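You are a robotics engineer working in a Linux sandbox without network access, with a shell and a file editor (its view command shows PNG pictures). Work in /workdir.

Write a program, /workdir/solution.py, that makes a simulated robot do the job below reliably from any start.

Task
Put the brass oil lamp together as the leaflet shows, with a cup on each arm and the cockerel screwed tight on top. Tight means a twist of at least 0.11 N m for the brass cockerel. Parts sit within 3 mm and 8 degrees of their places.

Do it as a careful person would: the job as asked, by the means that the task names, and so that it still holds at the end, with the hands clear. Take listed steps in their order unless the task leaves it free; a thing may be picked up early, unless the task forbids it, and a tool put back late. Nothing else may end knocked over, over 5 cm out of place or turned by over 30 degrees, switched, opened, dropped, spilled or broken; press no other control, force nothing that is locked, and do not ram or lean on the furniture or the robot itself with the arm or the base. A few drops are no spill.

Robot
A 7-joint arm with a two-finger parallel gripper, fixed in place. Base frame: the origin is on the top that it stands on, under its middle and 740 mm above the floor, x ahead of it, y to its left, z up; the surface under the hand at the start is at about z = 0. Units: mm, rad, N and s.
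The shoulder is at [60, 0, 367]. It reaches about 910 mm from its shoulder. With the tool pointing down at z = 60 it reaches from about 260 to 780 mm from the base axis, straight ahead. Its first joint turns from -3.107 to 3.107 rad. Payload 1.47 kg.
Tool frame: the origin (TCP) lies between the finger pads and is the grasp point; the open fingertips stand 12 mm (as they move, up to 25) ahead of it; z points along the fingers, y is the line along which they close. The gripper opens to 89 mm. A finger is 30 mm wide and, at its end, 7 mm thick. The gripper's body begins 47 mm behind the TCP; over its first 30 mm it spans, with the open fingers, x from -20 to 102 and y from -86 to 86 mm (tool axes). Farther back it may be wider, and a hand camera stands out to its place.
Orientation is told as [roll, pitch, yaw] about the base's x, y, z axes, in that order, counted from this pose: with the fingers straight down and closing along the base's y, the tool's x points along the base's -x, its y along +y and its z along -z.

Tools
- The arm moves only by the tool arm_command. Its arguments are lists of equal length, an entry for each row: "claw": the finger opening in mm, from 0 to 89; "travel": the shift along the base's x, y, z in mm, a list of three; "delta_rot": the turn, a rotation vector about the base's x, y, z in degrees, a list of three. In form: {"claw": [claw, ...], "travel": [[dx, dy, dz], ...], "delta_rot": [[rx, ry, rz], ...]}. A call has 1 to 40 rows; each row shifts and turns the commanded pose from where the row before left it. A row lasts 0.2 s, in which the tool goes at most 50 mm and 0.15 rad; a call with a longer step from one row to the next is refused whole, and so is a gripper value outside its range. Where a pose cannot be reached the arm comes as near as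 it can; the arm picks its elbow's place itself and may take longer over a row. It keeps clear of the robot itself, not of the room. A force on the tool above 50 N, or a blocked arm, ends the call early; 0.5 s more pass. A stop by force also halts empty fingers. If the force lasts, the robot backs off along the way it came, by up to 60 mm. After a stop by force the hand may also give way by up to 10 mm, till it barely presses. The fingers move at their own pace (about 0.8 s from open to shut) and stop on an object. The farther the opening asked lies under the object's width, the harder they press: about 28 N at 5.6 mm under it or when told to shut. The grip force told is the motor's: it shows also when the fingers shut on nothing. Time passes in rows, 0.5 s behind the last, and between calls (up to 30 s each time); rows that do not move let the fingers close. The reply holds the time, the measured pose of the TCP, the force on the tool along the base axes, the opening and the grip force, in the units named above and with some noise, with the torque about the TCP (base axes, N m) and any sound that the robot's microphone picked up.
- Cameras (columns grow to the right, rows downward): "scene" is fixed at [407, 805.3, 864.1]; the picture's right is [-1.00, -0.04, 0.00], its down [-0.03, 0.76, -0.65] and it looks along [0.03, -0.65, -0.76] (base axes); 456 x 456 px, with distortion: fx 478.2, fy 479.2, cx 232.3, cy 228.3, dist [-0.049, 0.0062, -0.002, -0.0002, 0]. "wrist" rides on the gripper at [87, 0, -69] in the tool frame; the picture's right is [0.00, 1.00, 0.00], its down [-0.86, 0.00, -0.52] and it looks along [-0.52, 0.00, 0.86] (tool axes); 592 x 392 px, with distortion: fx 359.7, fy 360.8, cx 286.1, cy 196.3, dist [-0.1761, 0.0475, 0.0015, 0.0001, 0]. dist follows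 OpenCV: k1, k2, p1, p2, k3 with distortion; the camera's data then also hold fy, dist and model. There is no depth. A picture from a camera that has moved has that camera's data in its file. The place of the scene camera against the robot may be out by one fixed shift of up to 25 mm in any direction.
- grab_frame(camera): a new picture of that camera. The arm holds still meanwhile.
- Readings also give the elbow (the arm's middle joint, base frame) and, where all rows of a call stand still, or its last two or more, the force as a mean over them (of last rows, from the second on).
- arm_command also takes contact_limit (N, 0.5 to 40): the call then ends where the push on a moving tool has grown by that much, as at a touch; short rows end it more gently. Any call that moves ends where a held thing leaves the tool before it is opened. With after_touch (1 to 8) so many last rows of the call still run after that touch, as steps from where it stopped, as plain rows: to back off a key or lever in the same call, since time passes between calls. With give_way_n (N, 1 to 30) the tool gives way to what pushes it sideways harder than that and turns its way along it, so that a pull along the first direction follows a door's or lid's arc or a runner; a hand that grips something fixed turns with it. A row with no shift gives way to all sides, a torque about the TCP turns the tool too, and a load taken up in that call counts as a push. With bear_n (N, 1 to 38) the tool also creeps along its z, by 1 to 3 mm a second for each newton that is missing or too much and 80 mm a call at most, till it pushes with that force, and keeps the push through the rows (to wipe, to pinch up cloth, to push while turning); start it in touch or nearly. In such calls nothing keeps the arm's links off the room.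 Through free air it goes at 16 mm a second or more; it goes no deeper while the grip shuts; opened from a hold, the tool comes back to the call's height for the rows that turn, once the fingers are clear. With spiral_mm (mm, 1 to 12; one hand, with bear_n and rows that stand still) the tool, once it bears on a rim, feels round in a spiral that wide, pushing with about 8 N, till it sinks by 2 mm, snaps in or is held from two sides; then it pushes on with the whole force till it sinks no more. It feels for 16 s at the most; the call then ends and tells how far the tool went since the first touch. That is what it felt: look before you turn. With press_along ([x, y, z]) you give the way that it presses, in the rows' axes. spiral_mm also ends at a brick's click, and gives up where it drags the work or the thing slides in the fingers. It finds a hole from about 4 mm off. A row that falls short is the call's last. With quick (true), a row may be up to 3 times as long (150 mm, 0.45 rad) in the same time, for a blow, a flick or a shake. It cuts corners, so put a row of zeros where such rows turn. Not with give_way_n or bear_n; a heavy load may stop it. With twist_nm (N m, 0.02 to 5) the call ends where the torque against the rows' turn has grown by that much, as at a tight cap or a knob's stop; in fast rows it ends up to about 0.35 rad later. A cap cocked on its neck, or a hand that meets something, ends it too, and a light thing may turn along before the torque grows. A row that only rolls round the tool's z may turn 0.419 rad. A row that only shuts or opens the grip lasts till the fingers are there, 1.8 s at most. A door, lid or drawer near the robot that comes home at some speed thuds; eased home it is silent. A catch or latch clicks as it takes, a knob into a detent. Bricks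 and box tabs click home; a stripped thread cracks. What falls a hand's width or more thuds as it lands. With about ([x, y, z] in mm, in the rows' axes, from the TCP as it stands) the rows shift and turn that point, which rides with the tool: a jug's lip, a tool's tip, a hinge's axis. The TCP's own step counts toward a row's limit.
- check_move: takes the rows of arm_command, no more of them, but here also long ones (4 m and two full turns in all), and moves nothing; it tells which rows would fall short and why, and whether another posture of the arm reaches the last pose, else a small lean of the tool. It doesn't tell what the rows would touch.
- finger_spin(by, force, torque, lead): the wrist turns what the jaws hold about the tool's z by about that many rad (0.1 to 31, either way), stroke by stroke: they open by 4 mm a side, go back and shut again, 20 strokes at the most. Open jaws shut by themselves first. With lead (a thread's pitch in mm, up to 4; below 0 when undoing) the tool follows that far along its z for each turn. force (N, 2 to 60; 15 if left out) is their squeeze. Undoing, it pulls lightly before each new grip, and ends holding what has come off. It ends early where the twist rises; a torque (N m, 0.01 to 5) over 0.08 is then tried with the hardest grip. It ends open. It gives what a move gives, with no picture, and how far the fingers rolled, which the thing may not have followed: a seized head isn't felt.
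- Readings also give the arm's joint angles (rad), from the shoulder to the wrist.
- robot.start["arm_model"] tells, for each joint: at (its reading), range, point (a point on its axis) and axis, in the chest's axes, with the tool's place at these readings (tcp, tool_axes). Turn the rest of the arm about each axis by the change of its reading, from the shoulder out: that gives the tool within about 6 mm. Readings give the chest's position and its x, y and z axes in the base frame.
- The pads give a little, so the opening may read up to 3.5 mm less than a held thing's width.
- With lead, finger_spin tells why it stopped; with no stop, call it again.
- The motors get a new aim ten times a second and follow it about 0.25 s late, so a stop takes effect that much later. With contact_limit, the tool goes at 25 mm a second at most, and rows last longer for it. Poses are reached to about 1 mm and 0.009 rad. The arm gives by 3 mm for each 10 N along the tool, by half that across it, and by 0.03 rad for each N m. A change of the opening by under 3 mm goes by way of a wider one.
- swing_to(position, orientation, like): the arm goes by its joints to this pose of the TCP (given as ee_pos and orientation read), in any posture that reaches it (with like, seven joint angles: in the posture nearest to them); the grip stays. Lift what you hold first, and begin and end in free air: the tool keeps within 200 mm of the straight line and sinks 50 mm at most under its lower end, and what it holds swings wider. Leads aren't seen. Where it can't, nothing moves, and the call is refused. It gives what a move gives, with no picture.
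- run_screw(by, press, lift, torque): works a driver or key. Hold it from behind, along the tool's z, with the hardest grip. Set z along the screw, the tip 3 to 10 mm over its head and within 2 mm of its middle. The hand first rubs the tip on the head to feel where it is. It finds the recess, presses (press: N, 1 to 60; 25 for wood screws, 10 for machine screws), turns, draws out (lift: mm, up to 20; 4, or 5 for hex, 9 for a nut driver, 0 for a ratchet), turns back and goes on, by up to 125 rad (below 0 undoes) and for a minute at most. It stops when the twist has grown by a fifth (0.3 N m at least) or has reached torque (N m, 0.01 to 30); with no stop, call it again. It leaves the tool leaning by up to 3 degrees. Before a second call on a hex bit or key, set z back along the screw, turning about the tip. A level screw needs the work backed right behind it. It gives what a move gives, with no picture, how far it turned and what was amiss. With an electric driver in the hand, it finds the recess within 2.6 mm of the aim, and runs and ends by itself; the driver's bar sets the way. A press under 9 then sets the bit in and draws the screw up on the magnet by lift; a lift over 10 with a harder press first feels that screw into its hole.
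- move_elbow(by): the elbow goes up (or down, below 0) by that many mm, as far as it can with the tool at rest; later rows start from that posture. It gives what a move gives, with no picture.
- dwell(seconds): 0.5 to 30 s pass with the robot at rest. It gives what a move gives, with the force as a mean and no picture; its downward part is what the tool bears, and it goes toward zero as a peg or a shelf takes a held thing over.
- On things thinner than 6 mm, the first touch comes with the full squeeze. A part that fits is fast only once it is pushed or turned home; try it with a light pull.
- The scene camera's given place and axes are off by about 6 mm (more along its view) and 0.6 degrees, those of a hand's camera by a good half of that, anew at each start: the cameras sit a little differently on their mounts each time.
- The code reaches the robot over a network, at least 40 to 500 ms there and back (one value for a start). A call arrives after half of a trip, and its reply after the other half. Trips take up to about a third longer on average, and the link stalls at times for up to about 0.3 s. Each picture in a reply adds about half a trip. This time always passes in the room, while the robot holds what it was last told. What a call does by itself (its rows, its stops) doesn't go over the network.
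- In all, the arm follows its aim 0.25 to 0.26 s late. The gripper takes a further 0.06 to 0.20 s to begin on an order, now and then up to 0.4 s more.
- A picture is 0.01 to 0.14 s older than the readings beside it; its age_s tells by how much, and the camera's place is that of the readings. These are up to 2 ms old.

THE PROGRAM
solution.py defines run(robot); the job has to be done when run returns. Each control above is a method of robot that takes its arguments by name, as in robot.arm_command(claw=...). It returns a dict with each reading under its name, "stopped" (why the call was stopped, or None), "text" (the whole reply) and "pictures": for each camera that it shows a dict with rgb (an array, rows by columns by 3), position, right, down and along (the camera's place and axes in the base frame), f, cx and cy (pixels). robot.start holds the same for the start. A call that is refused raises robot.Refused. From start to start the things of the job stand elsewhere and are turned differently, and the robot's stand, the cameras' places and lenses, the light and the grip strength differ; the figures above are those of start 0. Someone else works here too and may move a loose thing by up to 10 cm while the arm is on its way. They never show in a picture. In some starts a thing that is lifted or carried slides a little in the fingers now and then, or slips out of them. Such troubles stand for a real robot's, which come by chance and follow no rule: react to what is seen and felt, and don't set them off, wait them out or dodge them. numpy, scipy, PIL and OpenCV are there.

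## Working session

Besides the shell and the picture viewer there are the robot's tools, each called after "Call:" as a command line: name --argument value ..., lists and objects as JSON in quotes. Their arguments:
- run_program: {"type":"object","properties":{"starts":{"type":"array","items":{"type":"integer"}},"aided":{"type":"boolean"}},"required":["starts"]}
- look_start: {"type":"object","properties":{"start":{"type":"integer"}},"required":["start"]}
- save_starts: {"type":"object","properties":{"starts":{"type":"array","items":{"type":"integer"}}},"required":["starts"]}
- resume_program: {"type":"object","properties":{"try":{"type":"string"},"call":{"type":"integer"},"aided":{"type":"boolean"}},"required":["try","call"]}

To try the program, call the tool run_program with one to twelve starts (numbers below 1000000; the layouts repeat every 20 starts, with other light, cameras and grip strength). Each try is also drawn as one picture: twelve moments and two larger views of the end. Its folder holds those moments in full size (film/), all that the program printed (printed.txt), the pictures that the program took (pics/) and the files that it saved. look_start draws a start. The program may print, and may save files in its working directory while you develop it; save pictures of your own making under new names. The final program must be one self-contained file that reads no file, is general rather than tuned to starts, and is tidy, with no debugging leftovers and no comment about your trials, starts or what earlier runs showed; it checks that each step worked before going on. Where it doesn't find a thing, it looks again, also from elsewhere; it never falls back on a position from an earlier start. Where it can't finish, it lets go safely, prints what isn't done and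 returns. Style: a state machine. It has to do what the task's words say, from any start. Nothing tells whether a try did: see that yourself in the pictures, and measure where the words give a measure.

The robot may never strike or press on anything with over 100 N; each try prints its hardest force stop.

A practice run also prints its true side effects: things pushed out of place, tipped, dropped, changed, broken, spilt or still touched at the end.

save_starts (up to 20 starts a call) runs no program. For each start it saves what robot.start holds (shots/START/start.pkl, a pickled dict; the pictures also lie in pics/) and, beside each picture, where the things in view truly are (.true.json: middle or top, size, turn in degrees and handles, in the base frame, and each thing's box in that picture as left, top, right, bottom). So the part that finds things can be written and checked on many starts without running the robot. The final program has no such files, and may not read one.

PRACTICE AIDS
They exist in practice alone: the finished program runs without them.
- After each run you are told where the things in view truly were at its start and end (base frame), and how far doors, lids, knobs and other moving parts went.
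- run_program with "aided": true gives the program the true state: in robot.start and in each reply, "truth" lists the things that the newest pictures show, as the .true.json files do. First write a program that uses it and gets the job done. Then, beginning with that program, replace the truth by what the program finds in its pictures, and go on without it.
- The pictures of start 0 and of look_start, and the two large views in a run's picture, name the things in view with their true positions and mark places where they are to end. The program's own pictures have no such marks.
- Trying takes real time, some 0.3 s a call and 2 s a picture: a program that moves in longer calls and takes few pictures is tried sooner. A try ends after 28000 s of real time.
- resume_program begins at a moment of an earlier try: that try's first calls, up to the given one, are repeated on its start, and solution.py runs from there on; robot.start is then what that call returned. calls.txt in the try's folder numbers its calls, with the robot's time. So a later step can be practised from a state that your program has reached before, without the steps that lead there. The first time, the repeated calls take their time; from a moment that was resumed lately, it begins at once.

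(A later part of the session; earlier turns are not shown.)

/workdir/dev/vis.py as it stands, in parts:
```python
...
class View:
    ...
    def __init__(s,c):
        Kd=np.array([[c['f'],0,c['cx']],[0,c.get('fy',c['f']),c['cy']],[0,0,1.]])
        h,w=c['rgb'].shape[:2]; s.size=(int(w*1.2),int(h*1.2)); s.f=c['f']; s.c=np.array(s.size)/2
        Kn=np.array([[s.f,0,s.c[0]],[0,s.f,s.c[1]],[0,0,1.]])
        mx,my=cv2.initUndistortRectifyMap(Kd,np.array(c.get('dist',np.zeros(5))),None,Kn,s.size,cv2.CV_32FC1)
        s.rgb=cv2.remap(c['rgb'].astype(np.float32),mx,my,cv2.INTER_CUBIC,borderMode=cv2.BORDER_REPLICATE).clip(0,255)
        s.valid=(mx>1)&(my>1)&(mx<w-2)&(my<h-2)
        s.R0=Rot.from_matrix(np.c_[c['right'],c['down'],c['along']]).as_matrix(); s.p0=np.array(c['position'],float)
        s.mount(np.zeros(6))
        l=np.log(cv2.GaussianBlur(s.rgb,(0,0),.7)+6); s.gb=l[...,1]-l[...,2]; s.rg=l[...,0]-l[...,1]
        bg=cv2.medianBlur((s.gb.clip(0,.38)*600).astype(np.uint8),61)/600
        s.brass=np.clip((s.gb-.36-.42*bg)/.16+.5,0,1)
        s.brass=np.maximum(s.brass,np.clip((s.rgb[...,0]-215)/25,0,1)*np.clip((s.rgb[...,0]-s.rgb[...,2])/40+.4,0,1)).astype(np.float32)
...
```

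```bash
mkdir -p /workdir/src; cd /workdir/src; cat > a_shapes.py <<'E'
"""Assembles the brass oil lamp: pan, column, branch and bead go down the rod of the foot,
the cockerel is screwed on top, and a cup goes on each arm.

Parts are found and measured by fitting their outlines in the hand camera's pictures.
Lengths are in mm, angles in rad; a pose is a 4 x 4 matrix in the base frame.
"""
import itertools

import cv2
import numpy as np
from scipy.spatial.transform import Rotation

UP = np.array([0.0, 0.0, 1.0])
FINGERS_DOWN = np.diag([-1.0, 1.0, -1.0])
deg = np.radians


class Trouble(Exception):
    """A step did not go as planned."""


# ---------------------------------------------------------------- geometry

def pose(position=(0, 0, 0), turn=(0, 0, 0)):
    T = np.eye(4)
    T[:3, :3] = Rotation.from_rotvec(turn).as_matrix()
    T[:3, 3] = position
    return T


def spin(angle):
    return pose(turn=angle * UP)


def raised(T, height):
    return pose(height * UP) @ T


def apply(T, points):
    return np.asarray(points) @ T[:3, :3].T + T[:3, 3]


def inverse(T):
    return np.linalg.inv(T)


def turn_between(A, B):
    """The rotation vector, in base axes, that takes the axes of A to those of B."""
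    return Rotation.from_matrix(B[..., :3, :3] @ np.swapaxes(A[..., :3, :3], -1, -2)).as_rotvec()


def norm(v):
    return np.linalg.norm(v, axis=-1)


def wrap(angle):
    return (angle + np.pi) % (2 * np.pi) - np.pi


def bearing(v):
    return np.arctan2(v[1], v[0])


def lean(T):
    """How far the z axis of T is from the vertical."""
    return np.arccos(np.clip(T[2, 2], -1, 1))


def tool_pose(position, heading, tilt):
    """Fingers down, then swung forward by tilt; a positive tilt brings the camera lower."""
    T = pose(position) @ spin(heading) @ pose(turn=(0, -tilt, 0))
    T[:3, :3] = T[:3, :3] @ FINGERS_DOWN
    return T


def heading_of(T):
    return bearing(T[:2, 1]) - np.pi / 2


def tilt_of(T):
    return np.arctan2(-T[2, 0], -T[2, 2])


def grid(*axes):
    return np.array(list(itertools.product(*axes)), float)


# ---------------------------------------------------------------- shapes, as lists of convex pieces

def turned(profile, sides=32, x=0.0):
    a = np.arange(sides) * 2 * np.pi / sides
    rings = [np.c_[x + r * np.cos(a), r * np.sin(a), np.full(sides, z)] for r, z in profile]
    return [np.vstack(pair) for pair in zip(rings, rings[1:])]


def tube(path, radius):
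    a = np.arange(10) * 2 * np.pi / 10
    along = np.gradient(np.array(path, float), axis=0)
    along /= norm(along)[:, None]
    rings = [np.c_[x - dz * radius * np.cos(a), radius * np.sin(a), z + dx * radius * np.cos(a)]
             for (x, z), (dx, dz) in zip(path, along)]
    return [np.vstack(pair) for pair in zip(rings, rings[1:])]


def plate(corners, half):
    return np.array([(x, y, z) for x, z in corners for y in (-half, half)], float)


ROD_TOP = 205.0
PEG_RADIUS, PEG_FOOT, PEG_TOP = 64.0, 10.0, 21.5
ARM_ANGLES = np.arange(3) * 2 * np.pi / 3
BRANCH_ARM = (tube([(13, 12), (22, 17.5), (30, 17.5), (45, 6), (60, 5)], 3.8)
              + turned([(8.5, 1.5), (12.2, 9), (12.2, PEG_FOOT), (3.7, PEG_FOOT), (3.7, PEG_TOP)],
                       20, PEG_RADIUS))
SHAPES = {
    "foot": turned([(62.2, 0), (62.2, 4), (56, 5), (55, 9), (50, 9.7), (42.4, 19), (30, 24), (16.5, 31.6),
                    (14.4, 35), (18.3, 40), (3.8, 40), (3.8, ROD_TOP)], 48),
    "pan": turned([(45, 0), (66.5, 11.5), (67.6, 14.5)], 48) + turned([(13, 3), (13, 22)]),
    "column": turned([(16.2, 0), (16.2, 3.5), (10.5, 6.6), (17.1, 14.2), (19.2, 20.2), (14.6, 28.1),
                      (10.8, 35.4), (8.6, 51.6), (13.4, 55), (9.7, 58.1), (14, 62), (14, 66)]),
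    "branch": turned([(13.7, 0), (13.7, 26)]) + [apply(spin(a), p) for a in ARM_ANGLES for p in BRANCH_ARM],
    "bead": turned([(14.1, 0), (14.1, 2.5), (8.8, 5.9), (15.2, 12.6), (16.9, 17), (14.6, 23.9), (8.4, 29.7),
                    (14, 33), (14, 36)]),
    "cockerel": turned([(14.8, 0), (14.8, 14.8), (12.5, 17.6), (3, 22)]) + [plate(p, 4.9) for p in (
        [(-3.8, 22), (4.1, 22), (4.3, 27.5), (-4.1, 27.5)],
        [(-4.1, 27.5), (4.3, 27.5), (11.9, 31.6), (16.2, 38.3), (-1, 42.5), (-14.3, 33)],
        [(16.2, 38.3), (16.3, 50.4), (5.5, 45.5), (-1, 42.5)],
        [(-1, 42.5), (-8.1, 46.5), (-20.5, 42), (-14.3, 33)],
        [(-8.1, 46.5), (-20.5, 42), (-26.7, 56.8), (-18.7, 64.7), (-12.9, 62.3)],
        [(16.3, 50.4), (23.8, 58.4), (18.9, 64.1), (11.9, 67.5), (9.8, 61.3), (5.5, 45.5)])],
    "cup": turned([(11.9, 0), (11.7, 13.6), (19.1, 18.1), (22.1, 24.1), (23, 34)]),
}
PARTS = ["foot", "pan", "column", "branch", "bead", "cockerel", "cup", "cup", "cup"]
SEAT = {"pan": 40.0, "column": 62.0, "branch": 128.0, "bead": 154.0, "cockerel": 190.0}
SPINS = {"branch": deg(np.arange(0, 120, 12)), "cockerel": deg(np.arange(0, 360, 20))}
LEAFLET_WIDTH, LEAFLET_DEPTH, LEAFLET_HEIGHT = 424.0, 175.0, 265.0


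def skin(pieces):
    """Points a few mm apart all over a shape."""
    points = np.vstack([p + f * (np.roll(p, len(p) // 2, 0) - p) for p in pieces
                        for f in np.linspace(0, 1, int(norm(p - np.roll(p, len(p) // 2, 0)).max() / 4) + 2)])
    return points[np.unique(np.round(points / 6), axis=0, return_index=True)[1]]


SKINS = {kind: skin(pieces) for kind, pieces in SHAPES.items()}


class Thing:
    """A part and where it is: on the "table", in the "hand" or on the "lamp"."""

    def __init__(self, kind, T):
        self.kind, self.T, self.where = kind, T, "table"
        points = np.vstack(SHAPES[kind])
        self.radius, self.height = norm(points[:, :2]).max(), points[:, 2].max()

    @property
    def position(self):
        return self.T[:3, 3]

    @property
    def middle(self):
        return apply(self.T, (0, 0, min(self.height / 2, 34)))


def fingertip(opening):
    """How far the fingertips stand ahead of the TCP."""
    return np.sqrt(66.0 ** 2 - (opening / 2 - 5.5) ** 2) - 41.0


def finger_boxes(opening):
    """Pads, their backs and the knuckles, as (low corner, high corner) in the tool frame."""
    y, z = opening / 2, fingertip(opening)
    one = np.array([[(-15, y, z - 49), (15, y + 7, z)],
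                    [(-9, y + 7, z - 49), (9, y + 14, z - 6)],
                    [(-14, y + 2, z - 62), (14, y + 24, z - 40)]])
    return np.vstack([one, np.sort(one * [1, -1, 1], axis=1)])


def body_boxes(opening):
    """Links, housing, counterweight, camera with its stalk, and wrist."""
    y, z = 50 + 0.42 * opening, fingertip(opening) - 64
    return np.array([[(-8, -y, -85), (8, -opening / 2, z)], [(-8, opening / 2, -85), (8, y, z)],
                     [(-25, -52, -90), (25, 52, -49)], [(-35, -50, -151), (35, 50, -90)],
                     [(-54, -18, -119), (-30, 18, -83)],
                     [(73, -14, -100), (101, 14, -65)], [(73, -14, -95), (110, 14, -78)],
                     [(30, -6, -130), (80, 6, -90)], [(-40, -45, -295), (40, 45, -151)]], float)


def box_corners(boxes):
    return boxes[:, grid((0, 1), (0, 1), (0, 1)).astype(int), np.arange(3)]


E
cat > b_vision.py <<'E'
# ---------------------------------------------------------------- pictures

class View:
    """An undistorted picture with its camera's pose and maps of what looks like brass or paper."""

    def __init__(self, picture, tool=None, opening=0.0, offset=0.0):
        height, width = picture["rgb"].shape[:2]
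        self.size = np.array([width * 1.2, height * 1.2]).astype(int)
        self.f, self.centre = picture["f"], self.size / 2
        lens = np.array([[self.f, 0, picture["cx"]], [0, picture.get("fy", self.f), picture["cy"]], [0, 0, 1]])
        ideal = np.array([[self.f, 0, self.centre[0]], [0, self.f, self.centre[1]], [0, 0, 1]])
        u, v = cv2.initUndistortRectifyMap(lens, np.array(picture.get("dist", np.zeros(5)), float), None, ideal,
                                           tuple(self.size.tolist()), cv2.CV_32FC1)
        rgb = cv2.remap(picture["rgb"].astype(np.float32), u, v, cv2.INTER_CUBIC,
                        borderMode=cv2.BORDER_REPLICATE).clip(0, 255)
        self.inside = (u > 1) & (v > 1) & (u < width - 2) & (v < height - 2)
        self.tone = np.sqrt(rgb)
        logs = np.log(cv2.GaussianBlur(rgb, (0, 0), 0.7) + 6)
        self.red, self.yellow = logs[..., 0] - logs[..., 1], logs[..., 1] - logs[..., 2]
        around = cv2.medianBlur((self.yellow.clip(0, 0.38) * 600).astype(np.uint8), 61) / 600
        glint = ((rgb[..., 0] - 215) / 25).clip(0, 1) * ((rgb[..., 0] - rgb[..., 2]) / 40 + 0.4).clip(0, 1)
        self.brass = np.maximum(((self.yellow - 0.36 - 0.42 * around) / 0.16 + 0.5).clip(0, 1),
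                                glint).astype(np.float32)
        axes = Rotation.from_matrix(np.c_[picture["right"], picture["down"], picture["along"]])
        self.stated = self.T = pose(np.array(picture["position"]) - offset, axes.as_rotvec())
        self.tool, self.opening = tool, opening

    def project(self, points):
        local = (points - self.T[:3, 3]) @ self.T[:3, :3]
        return local[..., :2] / np.maximum(local[..., 2:], 5.0) * self.f + self.centre

    def on_level(self, pixels, z):
        """Where the rays through these pixels meet the height z; far away if they do not."""
        pixels = np.reshape(pixels, (-1, 2))
        rays = np.c_[(pixels - self.centre) / self.f, np.ones(len(pixels))] @ self.T[:3, :3].T
        return self.T[:3, 3] + rays * ((z - self.T[2, 3]) / np.minimum(rays[:, 2:], -1e-3))

    def scale(self, point):
        """Pixels to the mm at a point."""
        return self.f / max((point - self.T[:3, 3]) @ self.T[:3, 2], 5.0)

    def shows(self, point):
        return bool(sample(self.inside, self.project(point)[None])[0] > 0.5) and self.scale(point) < 8

    def mask(self, shapes, grow=0):
        """The pixels covered by (pieces, pose) pairs."""
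        covered = np.zeros(self.size[::-1], np.uint8)
        for pieces, T in shapes:
            for piece in pieces:
                points = apply(T, piece)
                if ((points - self.T[:3, 3]) @ self.T[:3, 2]).min() > 10:
                    fill(covered, self.project(points))
        return cv2.dilate(covered, disc(grow)) > 0

    def fingers(self, grow):
        shapes = [] if self.tool is None else [(box_corners(finger_boxes(self.opening)), self.tool)]
        return self.mask(shapes, grow)


def disc(radius):
    return cv2.getStructuringElement(cv2.MORPH_ELLIPSE, (2 * int(radius) + 1,) * 2)


def fill(canvas, pixels):
    cv2.fillConvexPoly(canvas, cv2.convexHull(np.round(pixels * 16).astype(np.int32)), 1, shift=4)


def sample(image, pixels):
    pixels = np.asarray(pixels, np.float32)
    lines = pixels if pixels.ndim == 3 else pixels[None]
    values = cv2.remap(image.astype(np.float32, copy=False), lines[..., 0], lines[..., 1], cv2.INTER_LINEAR)
    return values if pixels.ndim == 3 else values[0]


def outline(view, kind, T):
    """Points of a part, in its own frame, that lie on its outline, and the outline's normals there."""
    fine = 3
    hulls = []
    for piece in SHAPES[kind]:
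        pixels = view.project(apply(T, piece))
        order = cv2.convexHull(pixels.astype(np.float32), returnPoints=False)[:, 0]
        hulls.append((piece[order], pixels[order]))
    every = np.vstack([pixels for _, pixels in hulls])
    low, high = np.maximum(every.min(0), 0) - 4, np.minimum(every.max(0), view.size) + 4
    if (high - low).min() < 9 or np.abs(every).max() > 5000:
        return np.zeros((0, 3)), np.zeros((0, 2))
    covered = np.zeros(((high - low) * fine).astype(int)[::-1], np.uint8)
    for _, pixels in hulls:
        fill(covered, (pixels - low) * fine)
    points, normals = [], []
    for corners, pixels in hulls:
        sides = np.roll(pixels, -1, 0) - pixels
        lengths = norm(sides) + 1e-9
        ends = np.r_[0, np.cumsum(lengths)]
        steps = np.arange(1.0, ends[-1], 2.0)
        side = np.searchsorted(ends, steps) - 1
        share = ((steps - ends[side]) / lengths[side])[:, None]
        normal = sides[side, ::-1] * [1, -1] / lengths[side, None]
        at = pixels[side] + sides[side] * share
        free = ((at > 0) & (at < view.size)).all(1)
        for out in (0.7, 2.5):
            u, v = np.round((at + out * normal - low) * fine).astype(int).clip(0, np.array(covered.shape[::-1]) - 1).T
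            free &= covered[v, u] == 0
        points.append((corners[side] * (1 - share) + np.roll(corners, -1, 0)[side] * share)[free])
        normals.append(normal[free])
    return np.vstack(points), np.vstack(normals)


def find_edges(view, pixels, normals, reach):
    """Along each normal: how far off the step from brass to background is, and whether there is one."""
    steps = np.arange(-reach - 4, reach + 4.01, 0.5)
    lines = pixels[:, None] + steps[None, :, None] * normals[:, None]
    tone = sample(view.tone, lines)
    kernel = np.r_[np.ones(7) / 7, 0, 0, -np.ones(6) / 6].astype(np.float32)
    drop = cv2.filter2D(sample(view.brass, lines), -1, kernel[None], borderType=cv2.BORDER_REPLICATE)
    slope = np.zeros_like(drop)
    slope[:, 1:-1] = norm(tone[:, 2:] - tone[:, :-2])
    peak = (slope >= np.roll(slope, 1, 1)) & (slope > np.roll(slope, -1, 1)) & (np.abs(steps) <= reach)
    merit = peak * drop.clip(0) * slope / (slope + 0.7) * (1 - 0.3 * (steps / reach) ** 2)
    rows, best = np.arange(len(pixels)), merit.argmax(1).clip(1, len(steps) - 2)
    left, top, right = (slope[rows, best + k] for k in (-1, 0, 1))
    between = 0.25 * (left - right) / np.minimum(left - 2 * top + right, -1e-3)
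    return steps[best] + between.clip(-0.5, 0.5), merit[rows, best] > 0.1


def nudged(T, change, pivot):
    """T shifted and turned in its own axes about a point of its own."""
    return T @ pose(pivot + change[:3], change[3:]) @ pose(-pivot)


class Eye:
    """Measures parts in the hand camera's pictures, and that camera's error on its mount."""

    def __init__(self):
        self.error = np.zeros(6)
        self.calibrated = False

    def correct(self, view, error=None):
        error = self.error if error is None else error
        if view.tool is not None:
            view.T = view.stated @ pose(error[:3], error[3:])
        return view

    def blocked(self, view, others):
        """Pixels that tell nothing: outside the picture, or on other parts."""
        return (cv2.dilate((~view.inside).astype(np.uint8), disc(5)) > 0) | view.mask(
            [(SHAPES[t.kind], t.T) for t in others], 3 if self.calibrated else 6)

    def fit(self, things, views, spread, others=(), reach=6.0, calibrate=False):
        """Moves things onto their outlines in the views. spread is how far each may be off, as shifts and
        turns in its own axes. Returns the share of each outline that met an edge, and its length."""
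        count = len(things)
        sigma = np.r_[np.tile(spread, count), np.repeat((4.0, 0.006) if calibrate else (1e-6, 1e-9), 3)]
        starts, mount = [t.T.copy() for t in things], self.error.copy()
        pivots = [apply(inverse(t.T), t.middle) for t in things]
        x = np.zeros(len(sigma))
        pairs = []
        for view in views:
            self.correct(view)
            fingers = view.fingers(5 if self.calibrated else 14)
            for k, thing in enumerate(things):
                rest = [t for t in dict.fromkeys([*things, *others]) if t is not thing]
                pairs.append((k, view, self.blocked(view, rest), fingers))

        def misses(k, view, points, edges, normals, own, error):
            self.correct(view, mount + error)
            seen = view.project(apply(nudged(starts[k], own, pivots[k]), points))
            return ((seen - edges) * normals).sum(1)

        for wide in (1.0, 0.6, 0.3, 0.0, 0.0):
            blocks, met, length = [], np.zeros(count), np.zeros(count)
            for k, view, blocked, fingers in pairs:
                self.correct(view)
                points, normals = outline(view, things[k].kind, things[k].T)
                if len(points) < 8:
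                    continue
                world = apply(things[k].T, points)
                pixels = view.project(world)
                hidden = sample(fingers, pixels) > 0
                if things[k].where == "hand":
                    hidden &= np.abs(apply(inverse(view.tool), world)[:, 1]) > view.opening / 2 - 1.5
                usable = ~hidden & (sample(blocked, pixels) == 0)
                if usable.sum() < 8:
                    continue
                points, normals, pixels = points[usable], normals[usable], pixels[usable]
                scale = view.scale(things[k].middle)
                off, found = find_edges(view, pixels, normals, max(2.5, wide * reach * scale))
                met[k] += (found & (np.abs(off) < 0.9 + 0.3 * scale)).sum()
                length[k] += len(off)
                if found.sum() < 6:
                    continue
                data = (k, view, points[found], (pixels + off[:, None] * normals)[found], normals[found])
                columns = np.r_[6 * k:6 * k + 6, len(x) - 6:len(x)]
                now = misses(*data, *np.split(x[columns], 2))
                slopes = np.zeros((len(now), 12))
                for j in range(12 if calibrate else 6):
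                    slopes[:, j] = (misses(*data, *np.split(x[columns] + 1e-4 * np.eye(12)[j], 2)) - now) / 1e-4
                blocks.append((columns, slopes * sigma[columns], now, max(0.7, wide * reach * scale / 2)))
            step = np.zeros(len(x))
            for narrow in (1.0, 0.7, 0.5, 0.35):
                H, g = np.eye(len(x)), x / sigma
                for columns, J, now, soft in blocks:
                    left = now + J @ step[columns]
                    weight = min(4.0, 200 / len(now)) / (1 + (left / max(0.6, soft * narrow)) ** 2)
                    H[np.ix_(columns, columns)] += J.T @ (J * weight[:, None])
                    g[columns] += J.T @ (weight * now)
                step = -np.linalg.solve(H, g)
            x += step * sigma
            self.error = mount + x[-6:]
            for k, thing in enumerate(things):
                thing.T = nudged(starts[k], x[6 * k:6 * k + 6], pivots[k])
        for view in views:
            self.correct(view)
        return met / np.maximum(length, 1), length


# ---------------------------------------------------------------- finding things

def brass_spots(view, ignore):
    """The middles of brass patches, as (place at half a cup's height, radius)."""
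    brass = (view.brass > 0.5) & (view.red < 0.55) & (view.red > 0.0) & view.inside & ~ignore
    depth = cv2.distanceTransform(cv2.morphologyEx(brass.astype(np.uint8), cv2.MORPH_CLOSE, disc(2)), cv2.DIST_L2, 5)
    depth = cv2.GaussianBlur(depth, (0, 0), 1.0)
    pixels = np.argwhere((depth > 1.8) & (depth >= cv2.dilate(depth, disc(6))))[:, ::-1]
    spots = [(p, depth[v, u] / view.scale(p)) for (u, v), p in zip(pixels, view.on_level(pixels, 17.0))]
    return [(p, r) for p, r in spots if 4 < r < 85 and norm(p[:2]) < 1050]


def overlap(view, unknown, kind, T, slack):
    """How well a part's silhouette covers brass and is ringed by none, at its best shift within slack.
    Returns that match, the share of the silhouette in sight, and the shift on the table."""
    middle = apply(T, (0, 0, 17))
    scale = view.scale(middle)
    pieces = [view.project(apply(T, p)) for p in SHAPES[kind]]
    ring, slack = int(max(3, 6 * scale)), int(slack * scale) + 1
    every = np.vstack(pieces)
    low = np.floor(np.maximum(every.min(0), -30)).astype(int) - ring - 1
    size = np.ceil(np.minimum(every.max(0), view.size + 30)).astype(int) + ring + 2 - low
    body = np.zeros(size[::-1], np.uint8)
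    for pixels in pieces:
        fill(body, pixels - low)
    halo = (cv2.dilate(body, disc(ring)) - body).astype(np.float32)
    body = body.astype(np.float32)
    shift = np.float32([[1, 0, slack - low[0]], [0, 1, slack - low[1]]])
    known, brass = (cv2.warpAffine(image.astype(np.float32), shift, tuple((size + 2 * slack).tolist()))
                    for image in (~unknown, view.brass * ~unknown))
    seen, hit, spill = (cv2.matchTemplate(image, stencil, cv2.TM_CCORR)
                        for image, stencil in ((known, body), (brass, body), (brass, halo)))
    match = hit / (seen + 1.5 * spill + 0.05 * body.sum())
    v, u = np.unravel_index(match.argmax(), match.shape)
    moved = view.on_level(view.project(middle) + [u - slack, v - slack], middle[2])[0] - middle
    return match[v, u], seen[v, u] / body.sum(), moved


def best_pose(views, unknowns, kind, poses, slack):
    """Of some poses of a part, the one that the views bear out best, shifted into place, and its match."""
    best = (0.0, poses[0])
    for T in poses:
        results = [(*overlap(view, unknown, kind, T, slack), view.scale(T[:3, 3]))
                   for view, unknown in zip(views, unknowns) if view.shows(apply(T, (0, 0, 17)))]
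        results = [(match, moved, share ** 3 * scale ** 2) for match, share, moved, scale in results if share > 0.55]
        if results:
            match, moved, weight = (np.array(column) for column in zip(*results))
            score = match @ weight / weight.sum()
            if score > best[0]:
                best = (score, pose(np.average(moved, 0, weight * (match + 1e-6) ** 2)) @ T)
    return best


def find_parts(views, unknowns, kinds, slack=14.0):
    """The wanted kinds of parts, standing upright, as far as the views show them."""
    spots = sorted((s for view, unknown in zip(views, unknowns) for s in brass_spots(view, unknown)),
                   key=lambda s: -s[1])
    seeds = []
    for place, radius in spots:
        if all(norm(place - other) > max(16, size) for other, size in seeds):
            seeds.append((place, radius))
    guesses = []
    for (place, radius), kind in itertools.product(seeds[:40], dict.fromkeys(kinds)):
        if (radius > 30) == (kind in ("foot", "pan")):
            poses = [pose(place * [1, 1, 0]) @ spin(a) for a in SPINS.get(kind, [0.0])]
            score, T = best_pose(views, unknowns, kind, poses, slack + radius / 4)
            if score > 0.35:
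                guesses.append((*best_pose(views, unknowns, kind, [T], slack / 2), kind))
    found, wanted = [], list(kinds)
    for score, T, kind in sorted(guesses, key=lambda g: -g[0]):
        thing = Thing(kind, T)
        if kind in wanted and score > 0.5 and all(
                norm(thing.position - t.position) > 0.75 * (thing.radius + t.radius) for t in found):
            wanted.remove(kind)
            found.append(thing)
    return found


def woodiness(view):
    """Per pixel: 1 for the table's wood, -1 for paper, wall or floor, 0 for anything else."""
    hue = cv2.GaussianBlur(view.red - 0.5 * view.yellow, (0, 0), 1.5)
    plain = view.inside & (view.brass < 0.3) & ~view.fingers(14)
    return hue, plain


def find_leaflet(views, around):
    """The pose of the leaflet's lower edge (x along it, y towards its back), and how well it matched."""
    cell, cells = 10.0, 171
    ticks = (np.arange(cells) - cells // 2) * cell
    floor = np.stack(np.meshgrid(ticks, ticks), -1) + around[:2]
    maps = [woodiness(view) for view in views]
    level = np.percentile(np.concatenate([hue[plain][::7] for hue, plain in maps]), 85) - 0.07

    def paper_at(z):
        total, count = np.zeros((cells, cells)), np.full((cells, cells), 0.3)
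        for view, (hue, plain) in zip(views, maps):
            pixels = view.project(np.dstack([floor, np.full((cells, cells), z)]))
            seen = sample(plain, pixels)
            total += seen * ((level - sample(hue, pixels)) / 0.03).clip(-1, 1)
            count += seen
        return (total / count).astype(np.float32)

    half, slope = LEAFLET_WIDTH / 2, LEAFLET_DEPTH / LEAFLET_HEIGHT
    across = np.linspace(-half + 12, half - 12, 9)
    groups = [(1.0, [(x, z * slope + 10, z) for x in across for z in (0, 50, 130)]),
              (-0.6, [(x, y, 0) for x in across for y in (-10, -40)]),
              (-0.5, [(s * (half + x), y, 0) for s in (-1, 1) for x in (12, 35) for y in (5, 25)])]
    layers = {z: paper_at(z) for z in (0, 50, 130)}
    best = (-np.inf, None)
    for angle in deg(np.arange(0, 360, 2)):
        score = np.zeros((cells, cells), np.float32)
        for weight, points in groups:
            for x, y, z in apply(spin(angle), points):
                shift = np.float32([[1, 0, -x / cell], [0, 1, -y / cell]])
                score += weight / len(points) * cv2.warpAffine(layers[round(z)], shift, (cells, cells))
        score[(floor - around[:2]) @ spin(angle)[:2, 1] < 0] = -np.inf
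        v, u = np.unravel_index(score.argmax(), score.shape)
        if score[v, u] > best[0]:
            best = (score[v, u], pose((*floor[v, u], 0)) @ spin(angle))
    return best[1], best[0] / 2.1


def leaflet_sheet(leaflet, margin):
    x = LEAFLET_WIDTH / 2 + margin
    return [np.array([(s * x, y, z) for s in (-1, 1)
                      for y, z in ((0, 0), (LEAFLET_DEPTH, LEAFLET_HEIGHT), (LEAFLET_DEPTH, 0))])], leaflet


E
```

```text
(no output)
```

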